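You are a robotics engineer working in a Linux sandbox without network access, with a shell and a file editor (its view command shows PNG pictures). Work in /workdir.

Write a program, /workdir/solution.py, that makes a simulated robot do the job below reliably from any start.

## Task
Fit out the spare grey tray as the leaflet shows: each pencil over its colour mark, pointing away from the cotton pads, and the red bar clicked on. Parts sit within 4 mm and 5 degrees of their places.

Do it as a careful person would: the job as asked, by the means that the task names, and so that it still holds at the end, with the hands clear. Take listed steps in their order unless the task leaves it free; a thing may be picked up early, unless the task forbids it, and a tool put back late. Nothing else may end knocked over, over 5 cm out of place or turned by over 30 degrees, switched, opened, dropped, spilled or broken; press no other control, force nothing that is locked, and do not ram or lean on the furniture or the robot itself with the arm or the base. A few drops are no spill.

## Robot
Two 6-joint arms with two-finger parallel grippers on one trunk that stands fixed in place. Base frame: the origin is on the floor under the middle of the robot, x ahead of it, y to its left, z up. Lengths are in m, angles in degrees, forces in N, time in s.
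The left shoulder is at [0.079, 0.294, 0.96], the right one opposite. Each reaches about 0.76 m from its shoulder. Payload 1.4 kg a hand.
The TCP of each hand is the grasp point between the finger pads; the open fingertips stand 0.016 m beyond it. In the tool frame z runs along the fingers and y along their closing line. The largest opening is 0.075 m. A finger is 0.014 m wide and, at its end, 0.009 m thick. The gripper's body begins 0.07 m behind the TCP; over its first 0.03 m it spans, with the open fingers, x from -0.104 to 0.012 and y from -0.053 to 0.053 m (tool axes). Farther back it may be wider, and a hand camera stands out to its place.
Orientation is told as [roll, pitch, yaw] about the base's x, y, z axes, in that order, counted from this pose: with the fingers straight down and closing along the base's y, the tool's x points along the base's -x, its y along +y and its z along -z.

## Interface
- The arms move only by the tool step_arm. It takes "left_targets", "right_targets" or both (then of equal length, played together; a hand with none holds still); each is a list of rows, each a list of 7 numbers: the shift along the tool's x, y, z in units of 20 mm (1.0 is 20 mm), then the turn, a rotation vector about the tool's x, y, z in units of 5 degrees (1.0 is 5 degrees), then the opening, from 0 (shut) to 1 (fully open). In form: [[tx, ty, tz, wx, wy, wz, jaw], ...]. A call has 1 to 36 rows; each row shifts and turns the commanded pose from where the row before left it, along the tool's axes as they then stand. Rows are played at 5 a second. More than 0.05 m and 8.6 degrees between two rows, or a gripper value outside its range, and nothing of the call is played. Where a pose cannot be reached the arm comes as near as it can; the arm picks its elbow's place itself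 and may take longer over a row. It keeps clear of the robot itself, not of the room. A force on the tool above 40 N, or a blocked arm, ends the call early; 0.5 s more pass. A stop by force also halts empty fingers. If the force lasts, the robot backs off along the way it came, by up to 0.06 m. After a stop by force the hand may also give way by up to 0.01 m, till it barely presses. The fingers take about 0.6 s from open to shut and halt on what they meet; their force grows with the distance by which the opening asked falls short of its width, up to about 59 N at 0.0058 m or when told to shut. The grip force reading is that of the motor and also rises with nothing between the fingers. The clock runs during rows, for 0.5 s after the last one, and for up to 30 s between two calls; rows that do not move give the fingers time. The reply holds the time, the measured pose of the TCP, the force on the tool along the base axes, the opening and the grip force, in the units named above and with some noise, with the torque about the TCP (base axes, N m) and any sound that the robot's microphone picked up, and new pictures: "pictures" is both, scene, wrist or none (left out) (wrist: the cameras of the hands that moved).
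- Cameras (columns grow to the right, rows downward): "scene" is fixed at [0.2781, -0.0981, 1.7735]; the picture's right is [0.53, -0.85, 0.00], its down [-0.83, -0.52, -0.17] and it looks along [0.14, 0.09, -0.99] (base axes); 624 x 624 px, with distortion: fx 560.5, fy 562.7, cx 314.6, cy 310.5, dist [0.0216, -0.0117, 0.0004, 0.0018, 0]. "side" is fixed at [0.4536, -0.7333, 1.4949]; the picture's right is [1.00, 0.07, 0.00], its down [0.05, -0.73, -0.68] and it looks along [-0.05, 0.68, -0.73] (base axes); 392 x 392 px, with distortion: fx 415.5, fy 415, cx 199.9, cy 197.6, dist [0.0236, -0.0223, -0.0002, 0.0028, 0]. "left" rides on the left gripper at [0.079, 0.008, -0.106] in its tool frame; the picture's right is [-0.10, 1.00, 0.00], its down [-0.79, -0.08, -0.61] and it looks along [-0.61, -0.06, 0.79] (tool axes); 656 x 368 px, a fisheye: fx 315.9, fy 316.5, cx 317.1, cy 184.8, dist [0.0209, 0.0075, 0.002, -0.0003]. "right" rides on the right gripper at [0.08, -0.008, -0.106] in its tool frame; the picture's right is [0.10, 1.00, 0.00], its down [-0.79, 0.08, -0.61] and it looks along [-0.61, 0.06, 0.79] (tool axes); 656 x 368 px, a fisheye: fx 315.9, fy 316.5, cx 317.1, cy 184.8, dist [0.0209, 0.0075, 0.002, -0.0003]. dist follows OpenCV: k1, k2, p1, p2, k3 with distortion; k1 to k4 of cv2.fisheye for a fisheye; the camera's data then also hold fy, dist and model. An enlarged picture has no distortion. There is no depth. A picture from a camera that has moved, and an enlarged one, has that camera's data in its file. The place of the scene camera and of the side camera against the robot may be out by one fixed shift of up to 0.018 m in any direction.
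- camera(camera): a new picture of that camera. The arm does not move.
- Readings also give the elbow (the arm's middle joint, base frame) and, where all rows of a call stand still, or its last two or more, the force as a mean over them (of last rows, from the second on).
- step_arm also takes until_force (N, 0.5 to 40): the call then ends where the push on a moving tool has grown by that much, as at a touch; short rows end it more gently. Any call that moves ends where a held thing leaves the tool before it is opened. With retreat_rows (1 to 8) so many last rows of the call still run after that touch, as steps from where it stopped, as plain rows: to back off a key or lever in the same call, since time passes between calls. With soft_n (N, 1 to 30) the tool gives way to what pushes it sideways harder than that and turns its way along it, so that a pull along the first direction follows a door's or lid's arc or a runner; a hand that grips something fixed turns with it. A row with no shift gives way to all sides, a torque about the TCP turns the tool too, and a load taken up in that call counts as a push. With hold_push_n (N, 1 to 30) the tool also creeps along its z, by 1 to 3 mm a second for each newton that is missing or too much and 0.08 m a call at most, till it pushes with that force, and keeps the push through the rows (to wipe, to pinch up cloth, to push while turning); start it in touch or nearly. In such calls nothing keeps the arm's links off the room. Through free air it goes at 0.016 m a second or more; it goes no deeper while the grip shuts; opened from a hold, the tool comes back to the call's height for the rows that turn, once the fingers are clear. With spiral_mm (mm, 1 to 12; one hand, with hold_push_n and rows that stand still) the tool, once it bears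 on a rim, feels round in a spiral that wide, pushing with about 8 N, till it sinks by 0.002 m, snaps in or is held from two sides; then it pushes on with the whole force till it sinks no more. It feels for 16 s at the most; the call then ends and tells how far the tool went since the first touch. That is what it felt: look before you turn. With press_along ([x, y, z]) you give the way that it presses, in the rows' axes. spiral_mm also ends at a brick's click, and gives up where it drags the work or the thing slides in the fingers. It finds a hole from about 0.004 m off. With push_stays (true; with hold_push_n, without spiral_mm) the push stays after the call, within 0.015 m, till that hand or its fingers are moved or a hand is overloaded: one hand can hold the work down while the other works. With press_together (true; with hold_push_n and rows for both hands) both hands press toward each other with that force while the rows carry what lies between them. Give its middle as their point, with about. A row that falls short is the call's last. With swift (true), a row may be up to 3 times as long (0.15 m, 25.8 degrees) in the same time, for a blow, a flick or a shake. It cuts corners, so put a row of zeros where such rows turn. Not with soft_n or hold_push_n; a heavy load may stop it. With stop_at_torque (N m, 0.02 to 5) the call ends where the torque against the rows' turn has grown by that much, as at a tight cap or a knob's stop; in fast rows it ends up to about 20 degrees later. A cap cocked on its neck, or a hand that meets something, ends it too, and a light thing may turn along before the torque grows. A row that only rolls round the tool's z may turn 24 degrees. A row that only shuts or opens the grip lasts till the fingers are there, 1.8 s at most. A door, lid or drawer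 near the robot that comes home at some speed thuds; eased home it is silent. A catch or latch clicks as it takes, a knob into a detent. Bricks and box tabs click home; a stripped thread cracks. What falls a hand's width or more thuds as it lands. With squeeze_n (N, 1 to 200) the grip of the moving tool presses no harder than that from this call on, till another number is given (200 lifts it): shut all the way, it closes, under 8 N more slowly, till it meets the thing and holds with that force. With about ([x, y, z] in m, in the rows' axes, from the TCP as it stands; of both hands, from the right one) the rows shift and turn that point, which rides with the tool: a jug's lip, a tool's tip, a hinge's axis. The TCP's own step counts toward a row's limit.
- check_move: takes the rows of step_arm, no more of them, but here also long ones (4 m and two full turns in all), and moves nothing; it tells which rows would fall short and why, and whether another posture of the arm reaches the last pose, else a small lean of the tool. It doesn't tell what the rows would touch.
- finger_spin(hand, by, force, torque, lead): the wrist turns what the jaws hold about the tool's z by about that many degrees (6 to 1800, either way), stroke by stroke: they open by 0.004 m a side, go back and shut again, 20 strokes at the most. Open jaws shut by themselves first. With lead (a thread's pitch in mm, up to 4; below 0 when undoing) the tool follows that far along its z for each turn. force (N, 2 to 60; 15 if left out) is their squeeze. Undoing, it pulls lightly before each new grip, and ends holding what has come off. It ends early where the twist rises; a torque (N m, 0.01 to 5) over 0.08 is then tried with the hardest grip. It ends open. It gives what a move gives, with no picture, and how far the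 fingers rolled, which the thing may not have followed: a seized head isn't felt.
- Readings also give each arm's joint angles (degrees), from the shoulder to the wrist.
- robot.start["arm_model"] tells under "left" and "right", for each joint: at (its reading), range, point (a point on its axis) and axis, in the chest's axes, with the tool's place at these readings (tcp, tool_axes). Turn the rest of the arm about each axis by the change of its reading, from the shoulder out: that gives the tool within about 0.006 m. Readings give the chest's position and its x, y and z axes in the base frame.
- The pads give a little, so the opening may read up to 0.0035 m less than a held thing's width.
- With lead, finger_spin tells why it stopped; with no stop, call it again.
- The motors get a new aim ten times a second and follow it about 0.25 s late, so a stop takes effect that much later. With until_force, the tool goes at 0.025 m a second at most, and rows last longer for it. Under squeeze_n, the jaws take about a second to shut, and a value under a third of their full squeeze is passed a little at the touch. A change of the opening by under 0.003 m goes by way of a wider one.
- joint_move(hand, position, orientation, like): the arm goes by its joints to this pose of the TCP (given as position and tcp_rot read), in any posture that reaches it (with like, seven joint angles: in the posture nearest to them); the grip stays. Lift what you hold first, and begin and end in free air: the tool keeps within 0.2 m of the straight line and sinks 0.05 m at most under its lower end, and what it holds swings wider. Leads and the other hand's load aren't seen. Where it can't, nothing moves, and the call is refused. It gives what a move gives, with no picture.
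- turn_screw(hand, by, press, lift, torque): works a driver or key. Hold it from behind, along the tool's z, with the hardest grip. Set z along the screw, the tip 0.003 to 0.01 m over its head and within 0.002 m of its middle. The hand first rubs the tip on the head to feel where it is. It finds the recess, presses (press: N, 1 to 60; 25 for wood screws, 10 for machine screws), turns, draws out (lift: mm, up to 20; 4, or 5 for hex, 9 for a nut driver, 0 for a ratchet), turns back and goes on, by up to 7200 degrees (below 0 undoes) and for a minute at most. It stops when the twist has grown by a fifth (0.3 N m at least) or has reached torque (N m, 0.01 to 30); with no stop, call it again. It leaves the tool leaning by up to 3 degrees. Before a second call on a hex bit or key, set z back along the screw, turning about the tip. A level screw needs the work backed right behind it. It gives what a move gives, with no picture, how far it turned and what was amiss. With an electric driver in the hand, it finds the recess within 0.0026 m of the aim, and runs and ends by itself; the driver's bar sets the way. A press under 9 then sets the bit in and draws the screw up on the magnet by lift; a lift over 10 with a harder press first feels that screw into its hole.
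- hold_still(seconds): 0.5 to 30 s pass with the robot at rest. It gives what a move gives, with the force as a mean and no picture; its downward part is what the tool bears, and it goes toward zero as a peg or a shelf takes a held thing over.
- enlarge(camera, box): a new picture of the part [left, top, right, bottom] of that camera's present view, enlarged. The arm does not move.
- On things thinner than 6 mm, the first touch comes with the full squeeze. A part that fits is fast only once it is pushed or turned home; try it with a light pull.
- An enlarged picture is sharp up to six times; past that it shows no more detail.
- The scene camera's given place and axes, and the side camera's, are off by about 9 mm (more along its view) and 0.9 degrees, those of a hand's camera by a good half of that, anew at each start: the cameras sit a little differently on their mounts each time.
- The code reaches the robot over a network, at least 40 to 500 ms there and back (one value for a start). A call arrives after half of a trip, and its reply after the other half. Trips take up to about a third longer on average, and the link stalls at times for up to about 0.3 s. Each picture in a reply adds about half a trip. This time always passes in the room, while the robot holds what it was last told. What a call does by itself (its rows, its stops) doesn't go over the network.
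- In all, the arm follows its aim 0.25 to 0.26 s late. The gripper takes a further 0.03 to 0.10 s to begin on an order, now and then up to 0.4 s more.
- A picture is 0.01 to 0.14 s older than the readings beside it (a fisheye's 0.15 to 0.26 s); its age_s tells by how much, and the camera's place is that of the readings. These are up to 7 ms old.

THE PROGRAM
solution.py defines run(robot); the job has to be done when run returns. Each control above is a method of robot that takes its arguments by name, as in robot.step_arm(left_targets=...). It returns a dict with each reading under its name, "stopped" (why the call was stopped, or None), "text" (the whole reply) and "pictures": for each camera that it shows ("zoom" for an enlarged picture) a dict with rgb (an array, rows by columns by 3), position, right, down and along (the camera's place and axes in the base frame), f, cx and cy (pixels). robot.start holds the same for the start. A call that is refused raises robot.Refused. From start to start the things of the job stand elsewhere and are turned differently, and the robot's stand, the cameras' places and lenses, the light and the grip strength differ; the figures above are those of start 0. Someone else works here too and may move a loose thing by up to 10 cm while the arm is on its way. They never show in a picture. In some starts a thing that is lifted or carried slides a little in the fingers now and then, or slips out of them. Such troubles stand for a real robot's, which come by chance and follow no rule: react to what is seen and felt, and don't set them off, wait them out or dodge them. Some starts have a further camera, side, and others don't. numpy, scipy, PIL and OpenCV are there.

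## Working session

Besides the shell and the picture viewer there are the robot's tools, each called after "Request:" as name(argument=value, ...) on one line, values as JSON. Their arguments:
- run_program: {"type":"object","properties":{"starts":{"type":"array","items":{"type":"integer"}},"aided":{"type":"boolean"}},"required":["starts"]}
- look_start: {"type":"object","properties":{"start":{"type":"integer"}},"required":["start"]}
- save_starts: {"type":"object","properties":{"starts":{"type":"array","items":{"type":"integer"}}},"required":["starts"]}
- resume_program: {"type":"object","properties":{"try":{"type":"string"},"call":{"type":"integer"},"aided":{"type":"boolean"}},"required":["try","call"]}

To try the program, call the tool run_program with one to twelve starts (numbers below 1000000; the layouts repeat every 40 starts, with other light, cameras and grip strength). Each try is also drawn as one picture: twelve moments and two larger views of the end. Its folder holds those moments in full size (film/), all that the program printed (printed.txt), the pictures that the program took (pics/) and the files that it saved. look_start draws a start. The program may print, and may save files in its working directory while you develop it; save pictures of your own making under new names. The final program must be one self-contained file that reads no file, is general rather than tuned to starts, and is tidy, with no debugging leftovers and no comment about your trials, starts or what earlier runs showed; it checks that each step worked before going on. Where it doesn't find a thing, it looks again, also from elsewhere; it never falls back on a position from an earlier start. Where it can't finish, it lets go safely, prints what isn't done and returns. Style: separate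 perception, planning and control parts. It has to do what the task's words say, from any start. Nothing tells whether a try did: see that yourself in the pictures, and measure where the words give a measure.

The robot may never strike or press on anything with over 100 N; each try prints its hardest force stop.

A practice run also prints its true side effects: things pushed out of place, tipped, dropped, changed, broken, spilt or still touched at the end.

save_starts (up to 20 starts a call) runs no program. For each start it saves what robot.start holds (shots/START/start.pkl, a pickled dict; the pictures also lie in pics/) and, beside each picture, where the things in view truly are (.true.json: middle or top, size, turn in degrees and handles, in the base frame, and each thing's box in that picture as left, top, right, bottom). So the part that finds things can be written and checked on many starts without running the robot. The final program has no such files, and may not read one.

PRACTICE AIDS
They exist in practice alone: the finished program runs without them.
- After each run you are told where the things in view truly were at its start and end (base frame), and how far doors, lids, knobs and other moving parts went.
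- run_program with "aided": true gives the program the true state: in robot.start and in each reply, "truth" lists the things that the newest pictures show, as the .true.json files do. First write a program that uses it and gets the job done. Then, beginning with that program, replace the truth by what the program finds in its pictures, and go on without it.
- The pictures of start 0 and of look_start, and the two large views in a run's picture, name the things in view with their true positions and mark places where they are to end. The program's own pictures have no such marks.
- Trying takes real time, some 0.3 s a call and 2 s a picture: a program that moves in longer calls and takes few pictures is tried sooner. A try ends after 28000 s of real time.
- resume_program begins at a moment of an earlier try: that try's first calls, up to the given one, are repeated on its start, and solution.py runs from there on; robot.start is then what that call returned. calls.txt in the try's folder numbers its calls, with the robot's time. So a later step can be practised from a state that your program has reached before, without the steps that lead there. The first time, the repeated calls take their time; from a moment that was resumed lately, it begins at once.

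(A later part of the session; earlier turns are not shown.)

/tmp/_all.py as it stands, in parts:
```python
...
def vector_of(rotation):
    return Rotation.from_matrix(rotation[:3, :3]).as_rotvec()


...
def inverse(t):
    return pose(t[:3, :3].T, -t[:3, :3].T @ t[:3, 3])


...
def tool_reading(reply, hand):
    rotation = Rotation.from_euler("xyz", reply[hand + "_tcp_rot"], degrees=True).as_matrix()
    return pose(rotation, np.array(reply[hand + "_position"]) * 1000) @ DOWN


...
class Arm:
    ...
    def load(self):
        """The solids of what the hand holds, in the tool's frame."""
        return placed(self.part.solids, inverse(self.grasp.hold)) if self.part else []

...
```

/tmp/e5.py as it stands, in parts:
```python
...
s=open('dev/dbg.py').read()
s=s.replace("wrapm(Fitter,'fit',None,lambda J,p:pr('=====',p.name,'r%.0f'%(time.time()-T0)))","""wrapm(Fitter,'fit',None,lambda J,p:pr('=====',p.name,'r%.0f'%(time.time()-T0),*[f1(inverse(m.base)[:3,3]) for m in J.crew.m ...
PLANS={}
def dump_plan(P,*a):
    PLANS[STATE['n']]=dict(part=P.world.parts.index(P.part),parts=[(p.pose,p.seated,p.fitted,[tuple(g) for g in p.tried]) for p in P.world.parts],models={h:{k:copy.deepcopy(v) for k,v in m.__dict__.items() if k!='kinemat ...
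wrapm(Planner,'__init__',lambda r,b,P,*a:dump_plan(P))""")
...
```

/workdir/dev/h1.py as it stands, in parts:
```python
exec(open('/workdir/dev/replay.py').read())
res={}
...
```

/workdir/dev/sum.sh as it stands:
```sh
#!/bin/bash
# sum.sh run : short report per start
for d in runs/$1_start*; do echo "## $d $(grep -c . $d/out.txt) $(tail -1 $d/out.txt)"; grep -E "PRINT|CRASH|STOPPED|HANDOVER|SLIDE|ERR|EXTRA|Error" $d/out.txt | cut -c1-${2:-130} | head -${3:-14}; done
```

Request:
run_program(starts=[25,14,7,2], aided=true)

```text
start 25: the program ran to its end; ended at 1857 s after 682 calls; force stops 0; side effects: none; picture: runs/036_start25/film.png
truly, at the start (base frame, m): tray divider middle [0.581, 0.025, 0.761], turned -90.0 degrees; pencil rest middle [0.682, 0.157, 0.743], turned -17.0 degrees; pencil rest middle [0.699, -0.091, 0.749], turned -179.0 degrees; carmine studio pencil middle [0.472, 0.18, 0.767], turned -90.0 degrees; tangerine studio pencil middle [0.586, 0.18, 0.767], turned 90.0 degrees; lemon studio pencil middle [0.358, 0.18, 0.767], turned -90.0 degrees; leaf studio pencil middle [0.548, 0.18, 0.767], turned -90.0 degrees; turquoise studio pencil middle [0.434, 0.18, 0.767], turned 90.0 degrees; cobalt studio pencil middle [0.624, 0.18, 0.767], turned -90.0 degrees; plum studio pencil middle [0.396, 0.18, 0.767], turned -90.0 degrees; blush studio pencil middle [0.51, 0.18, 0.767], turned -90.0 degrees; banded cotton pad bundle middle [0.386, -0.298, 0.76], turned 175.0 degrees; pink block eraser middle [0.436, -0.369, 0.755], turned -157.0 degrees; green block eraser middle [0.587, -0.365, 0.755], turned 55.0 degrees; clip bar middle [0.617, -0.246, 0.758], turned 116.0 degrees; spare grey tray middle [0.406,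 -0.095, 0.763], turned -90.0 degrees
truly, at the end (base frame, m): tray divider middle [0.405, -0.057, 0.765], turned -90.0 degrees; pencil rest middle [0.406, -0.101, 0.761], turned -90.0 degrees; pencil rest middle [0.406, -0.201, 0.761], turned 90.0 degrees; carmine studio pencil middle [0.352, -0.161, 0.773], turned -89.0 degrees; tangerine studio pencil middle [0.367, -0.155, 0.768], turned -90.0 degrees; lemon studio pencil middle [0.382, -0.154, 0.768], turned -90.0 degrees; leaf studio pencil middle [0.398, -0.152, 0.768], turned -90.0 degrees; turquoise studio pencil middle [0.413, -0.154, 0.768], turned -90.0 degrees; cobalt studio pencil middle [0.429, -0.153, 0.768], turned -90.0 degrees; plum studio pencil middle [0.444, -0.153, 0.768], turned -90.0 degrees; blush studio pencil middle [0.46, -0.155, 0.768], turned -90.0 degrees; banded cotton pad bundle middle [0.432, 0.0, 0.764], turned -90.0 degrees; pink block eraser middle [0.371, 0.025, 0.759], turned -90.0 degrees; green block eraser middle [0.37, -0.019, 0.759], turned 89.0 degrees; clip bar middle [0.617, -0.246, 0.758], turned 116.0 degrees

start 14: the program ran to its end; ended at 1038 s after 411 calls; force stops 0; side effects: none; picture: runs/036_start14/film.png
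truly, at the start (base frame, m): tray divider middle [0.431, 0.075, 0.761], turned -90.0 degrees; pencil rest middle [0.45, 0.033, 0.757], turned 80.0 degrees; pencil rest middle [0.406, -0.152, 0.757], turned -17.0 degrees; carmine studio pencil middle [0.322, 0.23, 0.767], turned -90.0 degrees; tangerine studio pencil middle [0.436, 0.23, 0.767], turned 90.0 degrees; lemon studio pencil middle [0.208, 0.23, 0.767], turned -90.0 degrees; leaf studio pencil middle [0.398, 0.23, 0.767], turned -90.0 degrees; turquoise studio pencil middle [0.284, 0.23, 0.767], turned 90.0 degrees; cobalt studio pencil middle [0.474, 0.23, 0.767], turned -90.0 degrees; plum studio pencil middle [0.246, 0.23, 0.767], turned -90.0 degrees; blush studio pencil middle [0.36, 0.23, 0.767], turned -90.0 degrees; banded cotton pad bundle middle [0.299, -0.389, 0.757], turned -37.0 degrees; pink block eraser middle [0.288, -0.242, 0.755], turned -14.0 degrees; green block eraser middle [0.305, -0.306, 0.755], turned -84.0 degrees; clip bar middle [0.541, -0.153, 0.747], turned -1.0 degrees; pencil project board middle [0.341, -0.01, 0.754], turned -90.0 degrees
truly, at the end (base frame, m): tray divider middle [0.256, -0.007, 0.765], turned -90.0 degrees; pencil rest middle [0.256, -0.051, 0.761], turned 90.0 degrees; pencil rest middle [0.255, -0.151, 0.761], turned -90.0 degrees; carmine studio pencil middle [0.322, 0.23, 0.767], turned -90.0 degrees; tangerine studio pencil middle [0.217, -0.104, 0.768], turned -90.0 degrees; lemon studio pencil middle [0.232, -0.104, 0.768], turned -90.0 degrees; leaf studio pencil middle [0.248, -0.102, 0.768], turned -90.0 degrees; turquoise studio pencil middle [0.263, -0.104, 0.768], turned -90.0 degrees; cobalt studio pencil middle [0.279, -0.104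, 0.768], turned -90.0 degrees; plum studio pencil middle [0.294, -0.104, 0.768], turned -90.0 degrees; blush studio pencil middle [0.31, -0.101, 0.768], turned -90.0 degrees; banded cotton pad bundle middle [0.299, -0.389, 0.757], turned -36.0 degrees; pink block eraser middle [0.288, -0.242, 0.755], turned -14.0 degrees; green block eraser middle [0.305, -0.306, 0.755], turned -84.0 degrees; clip bar middle [0.541, -0.153, 0.747], turned -1.0 degrees

start 7: the program ran to its end; ended at 1333 s after 513 calls; force stops 0; side effects: none; picture: runs/036_start7/film.png
truly, at the start (base frame, m): tray divider middle [0.431, -0.025, 0.761], turned -90.0 degrees; pencil rest middle [0.495, -0.174, 0.757], turned 102.0 degrees; pencil rest middle [0.355, -0.375, 0.757], turned -42.0 degrees; carmine studio pencil middle [0.322, 0.13, 0.767], turned -90.0 degrees; tangerine studio pencil middle [0.436, 0.13, 0.767], turned 90.0 degrees; lemon studio pencil middle [0.208, 0.13, 0.767], turned -90.0 degrees; leaf studio pencil middle [0.398, 0.13, 0.767], turned -90.0 degrees; turquoise studio pencil middle [0.284, 0.13, 0.767], turned 90.0 degrees; cobalt studio pencil middle [0.474, 0.13, 0.767], turned -90.0 degrees; plum studio pencil middle [0.246, 0.13, 0.767], turned -90.0 degrees; blush studio pencil middle [0.36, 0.13, 0.767], turned -90.0 degrees; banded cotton pad bundle middle [0.198, -0.424, 0.76], turned 73.0 degrees; pink block eraser middle [0.451, -0.342, 0.755], turned -171.0 degrees; green block eraser middle [0.358, -0.506, 0.747], turned -81.0 degrees; clip bar middle [0.442, -0.285, 0.758], turned 87.0 degrees; spare grey tray middle [0.256, -0.145, 0.763], turned -90.0 degrees
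truly, at the end (base frame, m): tray divider middle [0.255, -0.107, 0.765], turned -90.0 degrees; pencil rest middle [0.257, -0.25, 0.761], turned 90.0 degrees; pencil rest middle [0.256, -0.151, 0.761], turned 90.0 degrees; carmine studio pencil middle [0.202, -0.205, 0.768], turned -90.0 degrees; tangerine studio pencil middle [0.218, -0.204, 0.768], turned -90.0 degrees; lemon studio pencil middle [0.233, -0.206, 0.768], turned -90.0 degrees; leaf studio pencil middle [0.249, -0.204, 0.768], turned -90.0 degrees; turquoise studio pencil middle [0.264, -0.204, 0.768], turned -90.0 degrees; cobalt studio pencil middle [0.28, -0.203, 0.768], turned -90.0 degrees; plum studio pencil middle [0.295, -0.204, 0.768], turned -90.0 degrees; blush studio pencil middle [0.311, -0.202, 0.768], turned -90.0 degrees; banded cotton pad bundle middle [0.281, -0.05, 0.764], turned 90.0 degrees; pink block eraser middle [0.219, -0.025, 0.759], turned 90.0 degrees; green block eraser middle [0.221, -0.069, 0.759], turned -90.0 degrees; clip bar middle [0.256, -0.2, 0.782], turned 90.0 degrees

start 2: the program ran to its end; ended at 1014 s after 415 calls; force stops 0; side effects: none; picture: runs/036_start2/film.png
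truly, at the start (base frame, m): tray divider middle [0.431, 0.025, 0.761], turned -90.0 degrees; pencil rest middle [0.53, -0.014, 0.743], turned 167.0 degrees; pencil rest middle [0.496, -0.258, 0.757], turned 63.0 degrees; carmine studio pencil middle [0.322, 0.18, 0.767], turned -90.0 degrees; tangerine studio pencil middle [0.436, 0.18, 0.767], turned 90.0 degrees; lemon studio pencil middle [0.208, 0.18, 0.767], turned -90.0 degrees; leaf studio pencil middle [0.398, 0.18, 0.767], turned -90.0 degrees; turquoise studio pencil middle [0.284, 0.18, 0.767], turned 90.0 degrees; cobalt studio pencil middle [0.474, 0.18, 0.767], turned -90.0 degrees; plum studio pencil middle [0.246, 0.18, 0.767], turned -90.0 degrees; blush studio pencil middle [0.36, 0.18, 0.767], turned -90.0 degrees; banded cotton pad bundle middle [0.438, -0.375, 0.76], turned 9.0 degrees; pink block eraser middle [0.275, -0.448, 0.747], turned -162.0 degrees; green block eraser middle [0.29, -0.29, 0.755], turned -133.0 degrees; clip bar middle [0.425, -0.131, 0.759], turned 82.0 degrees; spare grey tray middle [0.256, -0.095, 0.763], turned -90.0 degrees
truly, at the end (base frame, m): tray divider middle [0.255, -0.055, 0.765], turned -90.0 degrees; pencil rest middle [0.255, -0.199, 0.761], turned -90.0 degrees; pencil rest middle [0.254, -0.099, 0.761], turned 90.0 degrees; carmine studio pencil middle [0.2, -0.153, 0.768], turned -90.0 degrees; tangerine studio pencil middle [0.216, -0.153, 0.768], turned -90.0 degrees; lemon studio pencil middle [0.231, -0.152, 0.768], turned -90.0 degrees; leaf studio pencil middle [0.247, -0.152, 0.768], turned -90.0 degrees; turquoise studio pencil middle [0.262, -0.153, 0.768], turned -90.0 degrees; cobalt studio pencil middle [0.278, -0.151, 0.768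], turned -90.0 degrees; plum studio pencil middle [0.293, -0.152, 0.768], turned -90.0 degrees; blush studio pencil middle [0.309, -0.154, 0.768], turned -90.0 degrees; banded cotton pad bundle middle [0.282, 0.001, 0.764], turned 90.0 degrees; pink block eraser middle [0.218, 0.025, 0.759], turned -89.0 degrees; green block eraser middle [0.218, -0.017, 0.759], turned -90.0 degrees; clip bar middle [0.255, -0.15, 0.782], turned 90.0 degrees
```

```bash
cd /workdir; dev/sum.sh 036 130 18; for s in 14 25 7 2; do grep -h "===== .* r[0-9]" runs/036_start$s/out.txt | awk 'NR==1||NR==4||NR==8||NR==11' | cut -c1-100; done
```

```text
## runs/036_start14 380 [411 1038] END r1487
[29 87] PRINT right camera: the board does not show where it should
[89 258] PRINT first pencil rest: the fingers have not shut on it
[215 564] PRINT pink pencil: it does not sit in its place
[338 835] PRINT red pencil: no hand can take it where it lies
[353 873] PRINT red pencil: no hand can take it where it lies
[367 908] PRINT red pencil: no hand can take it where it lies
[381 943] PRINT red pencil: no hand can take it where it lies
[395 982] PRINT red pencil: no hand can take it where it lies
[409 1020] PRINT red pencil: no hand can take it where it lies
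[409 1020] PRINT Given up at: red pencil
[411 1038] PRINT Not done: red pencil, cotton pads, green eraser, pink eraser, red bar
## runs/036_start2 410 [415 1014] END r1625
[98 293]   HANDOVER (156.7 7.1 92.1 17.2 14.5 79.1) r tip(4.0 -0.0 -4.3) z(3.4 -0.0 -9.4) w6.0
[404 990] EXTRA [('heard', 'snap')]
[415 1014] PRINT The tray is fitted out.
## runs/036_start25 668 [682 1856] END r4645
[171 525] PRINT first pencil rest: it does not keep still
[180 601]   HANDOVER (-60.0 97.0 98.2 45.0 7.9 18.9) r tip(33.0 -0.0 -5.0) z(1.7 -0.0 -9.8) w6.0
[213 668] PRINT first pencil rest: it does not go down its slots
[278 816] PRINT second pencil rest: it does not go down its slots
[299 856] STOPPED stopped in row 1 (right hand): the held thing left the tool; the commanded pose is now the measured one
[299 856] EXTRA [('stopped in row 1 (right hand)', 'the held thing left the tool; the commanded pose is now the measured one')]
[300 857] PRINT second pencil rest: stopped in row 1 (right hand): the held thing left the tool; the commanded pose is now the mea
[600 1502] PRINT red pencil: no hand can take it where it lies
[616 1565] PRINT red pencil: no hand can take it where it lies
[632 1629] PRINT red pencil: no hand can take it where it lies
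[648 1693] PRINT red pencil: no hand can take it where it lies
[664 1757] PRINT red pencil: no hand can take it where it lies
[680 1820] PRINT red pencil: no hand can take it where it lies
[680 1820] PRINT Given up at: red pencil
[682 1856] PRINT Not done: red pencil, red bar
## runs/036_start7 525 [513 1332] END r1929
[297 746] EXTRA [('right hand out of reach, approached as far as the arm can', "row 2 (row 2: the arm would meet the robot's body;
[298 747] PRINT cotton pads: the right arm falls short
[342 865] EXTRA [('right hand out of reach, approached as far as the arm can', "row 3 (row 3: the arm would meet the robot's body;
[343 865] PRINT cotton pads: the right arm falls short
[419 1091] PRINT cotton pads: it does not keep still
[502 1305] EXTRA [('heard', 'snap')]
[513 1332] PRINT The tray is fitted out.
[39 112] ===== divider r179 (236.3 -53.0 749.7) (226.5 -45.0 749.2)
[164 425] ===== second pencil rest r639 (235.0 -50.3 751.1) (227.5 -47.9 751.3)
[237 610] ===== blue pencil r882 (232.7 -49.8 751.5) (224.9 -46.6 753.4)
[293 734] ===== yellow pencil r1048 (231.0 -49.8 750.0) (224.9 -46.6 753.4)
[35 91] ===== divider r141 (411.4 -95.1 755.5) (418.8 -94.0 746.6)
[221 683] ===== first pencil rest r1190 (406.4 -98.9 745.5) (419.3 -97.2 749.8)
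[341 942] ===== pink pencil r1563 (406.4 -98.9 745.5) (421.4 -96.3 751.1)
[413 1084] ===== turquoise pencil r1763 (407.1 -97.0 748.5) (421.4 -96.3 751.1)
[35 102] ===== divider r162 (235.5 -143.0 745.9) (253.5 -141.5 743.0)
[120 313] ===== pink pencil r483 (235.5 -143.0 745.9) (248.9 -141.9 746.7)
[206 512] ===== green pencil r743 (234.0 -145.2 752.9) (245.7 -137.4 746.5)
[267 659] ===== red pencil r944 (234.0 -145.2 752.9) (244.5 -135.9 746.7)
[35 92] ===== divider r148 (255.2 -96.9 750.3) (265.5 -94.1 746.9)
[129 370] ===== pink pencil r764 (251.3 -97.7 750.8) (261.2 -94.1 747.8)
[225 582] ===== green pencil r1026 (249.6 -98.4 749.9) (260.0 -93.2 747.7)
[297 740] ===== red pencil r1228 (249.5 -97.9 751.0) (260.9 -94.4 748.1)
```

```bash
cd /workdir; cat > dev/b1.py <<'EOF'
exec(open('/workdir/dev/replay.py').read())
for run in sys.argv[1:]:
    r=run.replace('s','_start'); R=load(r); S=pickle.load(open(f'/workdir/runs/{r}/sights.pkl','rb'))
    t=R[0][2]['truth']; t=t.get('things') if isinstance(t,dict) else t
    O=[np.array(q['centre'])*1000-[175,120,13] for q in t if q['name']=='tray divider'][0]
    for h in('left','right'):
        E=np.array([np.r_[s['tool'][:3,3]+O-tool_reading(R[s['n']][2],h)[:3,3],np.degrees(vector_of(s['tool']@inverse(tool_reading(R[s['n']][2],h)))),s['tool'][0,3]+O[0]] for s in S if s['hand']==h])
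        near=E[E[:,6]<np.percentile(E[:,6],25)]
        print(run,h[0],len(E),'mean',E.mean(0)[:6].round(1),'sd',E.std(0)[:3].round(1),'near',near.mean(0).round(1))
EOF
python dev/b1.py 036s14 036s7 036s2 036s25 034s8 034s12 034s26
```

```text
036s14 l 51 mean [ 4.6 13.5 -3.2  2.7  2.7 -1. ] sd [3.6 5.1 2.2] near [  7.5  15.8  -3.    3.5   2.1  -0.9 240.3]
036s14 r 5 mean [  8.6 -10.4   0.3  -3.8   3.4   2.1] sd [3.7 4.1 6.7] near [  8.7  -9.3   6.4  -2.7   3.7   2.3 258.9]
036s7 l 4 mean [  9.4  18.3 -11.8   4.2   2.7   0.6] sd [5.9 6.3 3.6] near [ 13.5  21.5 -12.8   5.    1.9   0.6 274.2]
036s7 r 97 mean [ 1.8  1.5 -0.5  1.4 -0.   1.8] sd [1.7 2.3 2.2] near [  3.4   2.2  -0.8   2.2  -0.5   1.2 223.1]
036s2 l 26 mean [ 0.6  6.  -3.8  0.7  1.2  1.2] sd [1.5 1.7 2.1] near [  1.    6.7  -4.5   1.4   1.2   1.1 243.2]
036s2 r 60 mean [ 0.   2.1 -0.9 -1.1 -2.1 -3.3] sd [2.  1.8 2.8] near [  1.3   2.3  -3.9  -2.   -2.5  -2.6 226.2]
036s25 l 49 mean [-1.1 -1.  -0.5 -1.1 -0.3 -0.1] sd [0.9 1.6 2.1] near [ -1.3  -1.3  -0.1  -1.2   0.1  -0.  353.5]
036s25 r 59 mean [-0.6  5.6  1.5  0.4 -3.5  0.4] sd [1.3 2.7 2.1] near [ -0.5   6.1   2.7   0.5  -3.7   0.3 345.6]
034s8 l 53 mean [ 1.5  0.3 -1.7  2.3 -2.1  1.1] sd [1.2 1.3 1.8] near [  2.7   0.1  -3.4   2.8  -2.3   0.3 224.9]
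034s8 r 34 mean [-0.5  1.9 -2.2 -0.6 -1.8 -0.6] sd [1.7 1.4 2.5] near [  0.5   1.3  -4.3  -0.7  -1.9  -0.4 232.5]
034s12 l 41 mean [ 0.7 -0.3  0.3  2.4 -1.6 -2.1] sd [1.  1.2 1.5] near [  1.3   0.   -0.8   2.1  -2.   -2.2 313.5]
034s12 r 51 mean [-1.5 -0.6 -0.2 -1.5 -1.2 -4.2] sd [2.1 1.4 1.8] near [ -0.3  -0.4  -2.8  -1.6  -1.5  -4.2 319.4]
034s26 l 38 mean [ 4.9  9.5 -7.7  2.9  1.7 -0.9] sd [3.3 4.2 3.2] near [  6.   11.2  -6.8   3.1   1.5  -1.  362.8]
034s26 r 48 mean [-1.1  0.3  1.2  0.7 -0.8 -1.2] sd [1.  0.9 1. ] near [ -1.6   0.4   1.    0.8  -0.5  -1.1 368.7]
```

```bash
cd /workdir; sed -n '/first pencil rest r/,/HANDOVER/p' runs/036_start25/out.txt | cut -c1-150 | grep -v "creep\| look\| jaw" | awk '!/push/||(n++%3==0)' | head -64
```

```text
[81 176] ===== first pencil rest r270 (408.4 -94.9 747.6) (418.8 -94.0 746.6)
[81 176]   plan 4.3 l tip(-0.0 4.6 2.5) z(-0.0 -8.5 5.3) w0.0 DRAG (-180.0 210.0 0.0)39 swing (0.0 -0.0 -0.0)
[83 211]   track first pencil rest sh 1.00 n 74 g 0.77 d (0.5 -0.5 0.9 0.2 0.2 0.3)   TRUE-est (0.2 0.7 0.1) tilt 90 h6
[83 211]   plan 4.6 l tip(-0.0 4.6 2.5) z(-0.0 -8.5 5.3) w0.0 DRAG (-180.0 210.0 0.0)39 swing (-0.0 -0.0 -0.0)
[87 229]     push (685.8 157.2 762.7) (32.7 1.3 -100.0) (-2.9 0.9 3.2)
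[90 233]     push (694.8 200.0 762.5) (36.4 1.6 -100.6) (4.4 -2.9 2.7)
[93 237]     push (692.5 258.0 761.2) (37.3 1.9 -101.1) (3.4 -0.8 3.3)
[96 240]     push (686.9 306.6 754.9) (35.2 0.9 -102.2) (-2.4 -3.5 2.8)
[99 244]     push (689.3 350.5 755.0) (35.0 0.4 -103.4) (0.2 -3.7 5.1)
[102 248]     push (664.8 377.8 754.4) (38.0 1.8 -103.2) (4.8 -0.9 1.6)
[105 251]     push (643.1 372.7 754.0) (39.4 5.0 -99.7) (4.0 1.8 2.4)
[108 255]     push (584.8 364.1 753.1) (42.3 5.8 -99.2) (5.8 0.6 2.4)
[111 259]     push (524.1 368.2 751.4) (43.7 5.9 -101.0) (5.0 -0.8 3.4)
[113 261]    press 2 (-175.5 210.5 -8.2 2.8 -14.8 -1.9) None ''
[116 266]   plan 16.0 l tip(0.0 -2.6 0.0) z(0.0 -10.0 0.0) w17.6 open 34 swing (0.0 0.0 -0.0)
[118 294]   track first pencil rest sh 1.00 n 50 g 0.73 d (-5.1 -14.6 -5.2 90.5 -0.4 0.7)  WIDE TRUE-est (2.1 -0.7 -0.6) tilt 90 h6
[118 294]   plan 2.8 l tip(1.3 4.6 2.2) z(2.6 -8.5 4.6) w0.0 DRAG (-190.0 80.0 0.0)27 swing (0.0 -0.0 -0.0)
[120 333]   track first pencil rest sh 1.00 n 71 g 0.75 d (-0.6 -0.5 1.6 0.0 -0.8 -0.8)   TRUE-est (0.7 0.2 -0.1) tilt 90 h6
[120 333]   plan 3.1 l tip(1.3 4.6 2.2) z(2.6 -8.5 4.6) w0.0 DRAG (-200.0 90.0 0.0)28 swing (0.0 -0.0 0.0)
[125 351]     push (709.2 287.9 760.7) (-33.2 0.1 105.4) (2.7 -2.1 3.4)
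[128 354]     push (699.5 337.1 759.9) (-34.5 0.9 105.0) (0.0 -1.8 3.1)
[131 358]     push (657.7 372.5 753.5) (-36.8 1.1 104.7) (4.1 -1.1 2.5)
[134 363]     push (615.8 369.4 751.8) (-40.6 0.6 105.7) (5.0 -0.6 3.4)
[137 366]     push (553.6 369.2 751.1) (-42.2 0.7 105.8) (5.5 0.1 3.9)
[140 370]     push (501.5 368.5 749.9) (-43.1 0.6 106.0) (5.3 0.0 3.0)
[141 371]    press 2 (-196.9 90.2 -7.0 1.8 -13.8 -0.2) None ''
[144 376]   plan 16.0 l tip(0.0 -2.6 0.0) z(0.0 -10.0 0.0) w17.6 open 34 swing (0.0 0.0 0.0)
[146 412]   track first pencil rest sh 0.23 n 7 g 0.19 d (-0.7 -6.2 -5.9 -90.0 0.8 -1.3) UNSURE WIDE TRUE-est (-19.3 -23.8 0.1) tilt 90 h6
[146 412]   plan 2.4 l tip(1.3 4.6 2.2) z(2.6 -8.5 4.6) w0.0 DRAG (-170.0 40.0 0.0)19 swing (0.0 -0.0 -0.0)
[148 446]   track first pencil rest sh 0.81 n 50 g 0.55 d (30.0 -2.1 1.8 0.1 2.5 1.8)   TRUE-est (4.8 14.4 0.1) tilt 90 h6
[148 446]   plan 3.3 l tip(1.1 4.9 2.0) z(3.2 -7.7 5.6) w0.0 DRAG (-180.0 20.0 0.0)20 swing (0.0 -0.0 0.0)
[150 455]   track first pencil rest sh 1.00 n 69 g 0.76 d (15.9 0.1 0.1 0.1 0.2 0.2)   TRUE-est (0.4 -0.9 0.1) tilt 90 h6
[150 455]   plan 3.4 l tip(1.1 4.9 2.0) z(3.2 -7.7 5.6) w0.0 DRAG (-190.0 10.0 0.0)20 swing (-0.0 -0.0 -0.0)
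[156 477]     push (673.5 364.9 760.8) (44.0 -0.3 -75.4) (3.7 -0.8 2.4)
[159 480]     push (616.4 367.4 759.5) (46.3 -0.6 -75.4) (4.1 -0.6 2.7)
[162 484]     push (547.4 367.3 753.5) (46.5 -0.4 -74.9) (4.0 0.6 2.9)
[165 488]     push (503.8 362.6 752.2) (49.9 -1.6 -75.6) (5.6 0.2 2.2)
[166 489]    press 2 (-186.7 7.8 -6.2 0.4 -11.6 -0.2) None ''
[169 494]   plan 16.0 l tip(0.0 -2.6 0.0) z(0.0 -10.0 0.0) w17.6 open 34 swing (-0.0 0.0 0.0)
[171 525]   track first pencil rest sh 0.97 n 58 g 0.71 d (-9.0 -1.5 -5.6 90.0 -4.1 -3.7)  WIDE TRUE-est (5.7 14.9 -0.2) tilt 90 h6
[171 525]   plan 16.0 l tip(0.0 -2.6 0.0) z(0.0 -10.0 0.0) w17.6 open 34 swing (0.0 0.0 -0.0)
[171 525] PRINT first pencil rest: it does not keep still
[171 525]   free_hands
[171 525] ===== first pencil rest r913 (408.9 -96.9 744.3) (418.8 -94.0 746.6)
[171 525]   plan 16.0 l tip(0.0 -2.6 0.0) z(0.0 -10.0 0.0) w17.6 open 34 swing (0.0 0.0 -0.0)
[173 558]   track first pencil rest sh 0.78 n 63 g 0.53 d (-0.4 0.0 0.5 -0.1 -0.1 0.3)   TRUE-est (5.3 15.5 -0.2) tilt 90 h6
[173 558]   plan 16.0 l tip(0.0 -2.6 0.0) z(0.0 -10.0 0.0) w17.6 open 34 swing (0.0 0.0 -0.0)
[180 601]   HANDOVER (-60.0 97.0 98.2 45.0 7.9 18.9) r tip(33.0 -0.0 -5.0) z(1.7 -0.0 -9.8) w6.0
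[221 683] ===== first pencil rest r1190 (406.4 -98.9 745.5) (419.3 -97.2 749.8)
[221 683]   plan 0.1 r tip(-15.5 0.0 -5.7) z(0.0 0.0 -10.0) w6.0 open 22 swing (0.0 0.0 0.0)
[223 687]   track first pencil rest sh 0.99 n 134 g 0.58 d (17.5 0.6 0.1 0.1 0.1 -0.1)   TRUE-est (-0.3 0.5 0.1) tilt 0 h18
[223 687]   plan 0.1 r tip(-15.5 0.0 -5.7) z(0.0 0.0 -10.0) w6.0 open 22 swing (0.0 0.0 0.0)
[231 709]   in_hand first pencil rest sh 1.00 n 63 g 0.37 d (0.6 -0.0 0.1 0.1 0.1 0.2)   TRUE-est (0.8 -0.2 0.7) tilt 1 h18
[233 712]   in_hand first pencil rest sh 1.00 n 63 g 0.32 d (0.0 0.0 0.0 0.0 0.0 0.0)   TRUE-est (0.4 -0.3 0.6) tilt 7 h34
[242 730]   in_place first pencil rest sh 1.00 n 56 g 0.28 d (-0.3 -0.6 0.0 0.3 0.0 -0.1)   TRUE-est (0.3 0.6 0.1) tilt 0 h18
[242 730]   SEEN first pencil rest True (-0.3 -0.6 0.0 0.3 0.0 -0.1) TRUE (0.0 0.0 0.1) tilt 0 h18
[242 730] ===== second pencil rest r1257 (406.4 -98.9 745.5) (421.7 -97.4 752.2)
[242 730]   plan 15.8 r tip(2.0 0.0 1.2) z(1.7 -0.0 -9.8) w6.0 open 17 swing (-38.0 -0.0 -0.0)
[244 746]   track second pencil rest sh 1.00 n 75 g 0.73 d (0.0 -0.9 0.0 -0.4 0.0 -0.1)   TRUE-est (0.0 0.9 0.1) tilt 0 h18
[244 746]   plan 15.8 r tip(2.0 0.0 1.2) z(1.7 -0.0 -9.8) w6.0 open 17 swing (-38.0 -0.0 0.0)
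[256 778]   in_hand second pencil rest sh 1.00 n 68 g 0.30 d (0.0 0.2 -0.2 0.0 0.1 1.0)   TRUE-est (-1.2 0.4 -5.7) tilt 1 h20
[258 781]   in_hand second pencil rest sh 1.00 n 75 g 0.31 d (-2.3 -0.0 -0.2 -0.1 0.0 -0.0)   TRUE-est (-3.2 0.1 -5.9) tilt 6 h32
[265 793]   in_hand second pencil rest sh 1.00 n 74 g 0.29 d (-0.4 -0.0 -0.1 -0.1 0.0 -0.3)   TRUE-est (-3.9 0.3 -6.0) tilt 6 h32
[272 805]   in_hand second pencil rest sh 1.00 n 69 g 0.25 d (0.1 -0.0 -0.0 -0.1 0.0 -0.2)   TRUE-est (-3.1 -0.5 -6.1) tilt 6 h31
```

```bash
cd /workdir; wc -l src/*.py; cat src/40_kinematics.py
```

```text
    14 src/00_head.py
   176 src/10_geometry.py
   167 src/20_model.py
   131 src/21_parts.py
    70 src/30_view.py
   164 src/31_fit.py
    76 src/32_locate.py
   284 src/33_find.py
   144 src/34_lookout.py
   236 src/40_kinematics.py
   460 src/45_plan.py
   225 src/50_arm.py
   424 src/60_job.py
  2571 total
# ======================================================================
# Planning: arm kinematics, and the error between readings and the true hand
# ======================================================================

JOINTS = [0, 1, 3, 4, 5, 6]
DOWN = pose(np.diag([-1.0, 1, -1]))


def tool_reading(reply, hand):
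    rotation = Rotation.from_euler("xyz", reply[hand + "_tcp_rot"], degrees=True).as_matrix()
    return pose(rotation, np.array(reply[hand + "_position"]) * 1000) @ DOWN


class Kinematics:
    """An arm in the base frame: a turning shoulder, three pitch joints, a swing and a roll."""

    ZERO = np.array([0.0, 0, 90, 0, 90, 0])

    def __init__(self, start, hand):
        model = start["arm_model"][hand]
        chest = shift(*np.array(start["chest position"]) * 1000)
        self.low, self.high = np.array(model["range"])[JOINTS].T
        self.points = carry(chest, np.array(model["point"])[JOINTS] * 1000)
        self.axes = unit(np.array(model["axis"])[JOINTS])
        self.tool = chest @ pose(np.array(model["tool_axes"]).T, np.array(model["tcp"]) * 1000)
        self.points, axes, tool = self.chain(2 * self.ZERO - np.array(model["at"])[JOINTS])
        self.points[:, 1] = self.points[0, 1]
        self.axes, self.tool = np.round(axes), pose(np.round(tool[:3, :3]), tool[:3, 3])
        self.tool[1, 3] = self.points[0, 1]
        self.wrist = np.array([self.points[4, 0], self.points[0, 1], self.points[5, 2]])
        self.points[3, 2] = self.wrist[2]

    def chain(self, joints):
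        """The joints' points and axes and the tool's pose."""
        t, points, axes = np.eye(4), [], []
        for point, axis, angle in zip(self.points, self.axes, np.radians(joints - self.ZERO)):
            points.append(carry(t, point))
            axes.append(t[:3, :3] @ axis)
            rotation = rotation_of(axis * angle)
            t = t @ pose(rotation, point - rotation @ point)
        return np.array(points), np.array(axes), t @ self.tool

    def forward(self, joints):
        return self.chain(joints)[2]

    def solve(self, target):
        """The joint angles for a pose, elbow up; the elbow is straight if the pose is too far."""
        wrist = carry(target @ inverse(self.tool), self.wrist) - self.points[0]
        azimuth = heading(wrist)
        rotation = turn(Z_AXIS, -azimuth)[:3, :3] @ target[:3, :3] @ self.tool[:3, :3].T
        swing = math.asin(np.clip(rotation[1, 0], -1, 1))
        pitch = math.atan2(-rotation[2, 0], rotation[0, 0])
        roll = math.atan2(-rotation[1, 2], rotation[1, 1])
        shoulder, upper, fore = np.diff(self.points[:4], axis=0)
        link = self.wrist[0] - self.points[3, 0]
        out = math.hypot(*wrist[:2]) - shoulder[0] - link * math.cos(pitch)
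        up = wrist[2] - shoulder[2] + link * math.sin(pitch)
        a, b = np.linalg.norm(upper), np.linalg.norm(fore)
        cosine = np.clip((out * out + up * up - a * a - b * b) / (2 * a * b), -1, 1)
        bend = math.acos(cosine)
        lean = math.atan2(out, up) - math.atan2(b * math.sin(bend), a + b * cosine)
        second = lean - math.atan2(upper[0], upper[2])
        third = lean + bend - math.atan2(fore[0], fore[2]) - second
        angles = np.degrees([0, second, third, pitch - second - third,
                             swing * self.axes[4, 2], roll * self.axes[5, 0]])
        angles[0] = azimuth * self.axes[0, 2]
        return self.ZERO + wrap(angles)

    @staticmethod
    def _wrist_limit(joints):
        """The wrist bends the less far, the straighter the elbow is."""
        return 67.5 + 0.22 * joints[2]

    def slack(self, joints):
        """Degrees to the nearest joint limit or to the stretched elbow; negative if beyond."""
        return min((joints - self.low).min(), (self.high - joints).min(), (joints[2] - 26) / 2,
                   (self._wrist_limit(joints) - joints[3]) * 1.5)

    def within_limits(self, joints):
        joints = np.clip(joints, self.low + 0.5, self.high - 0.5)
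        joints[2] = max(joints[2], 24)
        joints[3] = min(joints[3], self._wrist_limit(joints) + 1)
        return joints

    def jacobian(self, joints):
        """Small tool motions (tool frame) per degree of each joint."""
        points, axes, tool = self.chain(joints)
        return np.vstack([tool[:3, :3].T @ np.cross(axes, tool[:3, 3] - points).T * math.radians(1),
                          tool[:3, :3].T @ axes.T])

    def loads(self, joints):
        """The torques (N m) of the arm's own weight on its joints."""
        points, axes, tool = self.chain(joints)
        centres = np.array([(points[1] + points[2]) / 2, (points[2] + points[3]) / 2, points[4],
                            carry(tool, (-40, 0, -110))])
        weights = 0.0098 * np.array([1.3, 1.0, 0.5, 0.9]) * (np.arange(6)[:, None] < [2, 3, 4, 6])
        levers = weights @ centres - weights.sum(1)[:, None] * points
        return levers[:, 0] * axes[:, 1] - levers[:, 1] * axes[:, 0]


class HandModel:
    """Where a hand truly is in the board's frame: a Kalman filter over the arm's errors.

    The rows of the state are the error of the arm's stand and of the camera's seat, and for each
    joint its offset, its give under load, its backlash, and a rest that fades as the arm moves.
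    `lens` is the camera's given pose on the tool, `mount` its pose as found from the fingers.
    """

    SPREAD = np.array([[25, 25, 15, 1.2, 1.2, 1.5], [5, 5, 5, 0.8, 0.8, 0.8], [1.5] * 6,
                       [0.1, 0.2, 0.3, 0.6, 1.0, 1.0], [0.4] * 6, [0.15] * 6])
    BACKLASH = np.array([0.17, 0.10, 0.07, 0.07, 0.08, 0.06])
    SLIP = np.diag(np.r_[25, 25, 3, 0.2, 0.2, 3, np.zeros(30)]) ** 2
    NOISE = np.diag([0.15, 0.15, 0.15, 0.04, 0.04, 0.04]) ** 2

    def __init__(self, kinematics, lens, joints):
        self.kinematics, self.lens, self.mount = kinematics, lens, lens
        self.joints, self.play = joints, np.zeros(6)
        self.foot = shift(*kinematics.points[0])
        self.begin(np.eye(4))

    def begin(self, board):
        """Starts afresh from the board's pose in the base frame."""
        self.stand = inverse(board) @ self.foot
        self.covariance = np.diag(self.SPREAD.ravel() ** 2)
        self._set(np.zeros((6, 6)))

    def _set(self, state):
        self.state = state
        self.base = self.stand @ nudge(state[0]) @ inverse(self.foot)
        self.seat = self.lens @ nudge(state[1])

    def _bend(self, joints):
        offset, give, _, rest = self.state[2:]
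        return offset + give * self.kinematics.loads(joints) + rest

    def camera(self):
        bent = self.joints + self._bend(self.joints) + (1 + self.state[4]) * self.play
        return self.base @ self.kinematics.forward(bent) @ self.seat

    def tool(self):
        return self.camera() @ inverse(self.mount)

    def tool_at(self, joints):
        return self.base @ self.kinematics.forward(joints + self._bend(joints)) @ self.seat @ inverse(self.mount)

    def in_base(self, tool):
        """A true pose of the tool as the bent arm holds it in the base frame."""
        return inverse(self.base) @ tool @ self.mount @ inverse(self.seat)

    def joints_for(self, tool):
        """The joint readings at which the tool truly has a pose, backlash aside.

        Where the arm is too short for that, the tool leans outward as far as it must.
        """
        target, ways = self.in_base(tool), []
        sideways = unit(np.cross(target[:3, 3] - self.kinematics.points[0], Z_AXIS))
        for lean in range(30):
            bent = self.kinematics.solve(pivot(target[:3, 3], sideways, lean) @ target)
            ways.append(bent - self._bend(bent - self._bend(bent)))
            if self.kinematics.slack(ways[-1]) > -0.5:
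                return ways[-1]
        return ways[0]

    def pass_through(self, path):
        """Takes note of the joint readings that the arm went through."""
        travel = 0.0
        for joints in path:
            self.play = np.clip(self.play - (joints - self.joints), -self.BACKLASH, self.BACKLASH)
            travel += np.linalg.norm(joints - self.joints)
            self.joints = joints
        fade = np.ones((6, 6))
        fade[5] = math.exp(-travel / 60 - 0.01)
        self.covariance *= np.outer(fade, fade)
        self.covariance += np.diag(((1 - fade ** 2) * self.SPREAD ** 2).ravel())
        self._set(self.state * fade)

    def _slopes(self):
        per_joint = adjoint(inverse(self.lens)) @ self.kinematics.jacobian(self.joints)
        return np.hstack([adjoint(inverse(self.camera()) @ self.stand), np.eye(6), per_joint,
                          per_joint * self.kinematics.loads(self.joints), per_joint * self.play, per_joint])

    def doubt(self, loose=False):
        """The covariance of the camera's pose, in its own frame; when `loose`, the board may have moved."""
        slopes = self._slopes()
        return slopes @ (self.covariance + loose * self.SLIP) @ slopes.T + self.NOISE

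    def loosen(self):
        """Takes note that the board is not where it was believed to be."""
        self.covariance = self.covariance + self.SLIP

    def correct(self, camera, information):
        """Takes in the camera's pose as a picture gave it, and the information that the picture added."""
        for _ in range(2):
            before = self.doubt()
            gain = self.covariance @ np.linalg.solve(before, self._slopes()).T
            self._set(self.state + (gain @ step_of(inverse(self.camera()) @ camera)).reshape(6, 6))
        after = np.linalg.inv(np.linalg.inv(before) + information)
        covariance = self.covariance - gain @ (before - after) @ gain.T
        self.covariance = (covariance + covariance.T) / 2


class Lag:
    """How far the joints' readings stay behind their commands: a Kalman filter.

    The state is an offset of each joint, an offset of the tool (outward and up), the friction of
    each joint, and the share of the shoulder's load that adds to its friction.
    """

    START = np.r_[np.zeros(8), 0.25, 0.14, 0.45, 0.35, 0.42, 0.4, 0.072]
    SPREAD = np.r_[[0.15] * 6, 1.2, 1.2, [0.06] * 6, 0.015]
    DRIFT = np.r_[[0.02] * 6, 0.12, 0.2, [0.007] * 6, 0.0]
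    JITTER = np.array([0.08, 0.1, 0.15, 0.15, 0.1, 0.1])

    def __init__(self, kinematics):
        self.kinematics = kinematics
        self.state, self.covariance = self.START.copy(), np.diag(self.SPREAD ** 2)

    def _slopes(self, joints, way):
        shifts = self.kinematics.forward(joints)[:3, :3].T @ turn(Z_AXIS, joints[0])[:3, [0, 2]]
        shifts = np.linalg.lstsq(self.kinematics.jacobian(joints), np.pad(shifts, ((0, 3), (0, 0))), rcond=0.003)[0]
        return np.column_stack([np.eye(6), shifts, np.diag(way), way * np.abs(self.kinematics.loads(joints)) * np.eye(6)[1]])

    def expected(self, joints, way):
        """The lag of joints that last moved in these ways (1, -1, or 0 for none)."""
        return self._slopes(joints, way) @ self.state

    def learn(self, joints, way, lag, travel):
        """Takes in the lag that was left after some degrees of travel, for the joints that moved."""
        self.covariance += np.diag(self.DRIFT ** 2) * (0.25 + min(travel, 60) / 30)
        slopes = self._slopes(joints, way)[way != 0]
        error = lag[way != 0] - slopes @ self.state
        noise = np.diag(self.JITTER[way != 0] ** 2) + 0.4 * np.outer(slopes[:, 6], slopes[:, 6])
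        weight = np.linalg.inv(slopes @ self.covariance @ slopes.T + noise)
        gain = self.covariance @ slopes.T @ weight / max(1.0, error @ weight @ error / 8)
        self.state = self.state + gain @ error
        self.covariance = self.covariance - gain @ slopes @ self.covariance
```

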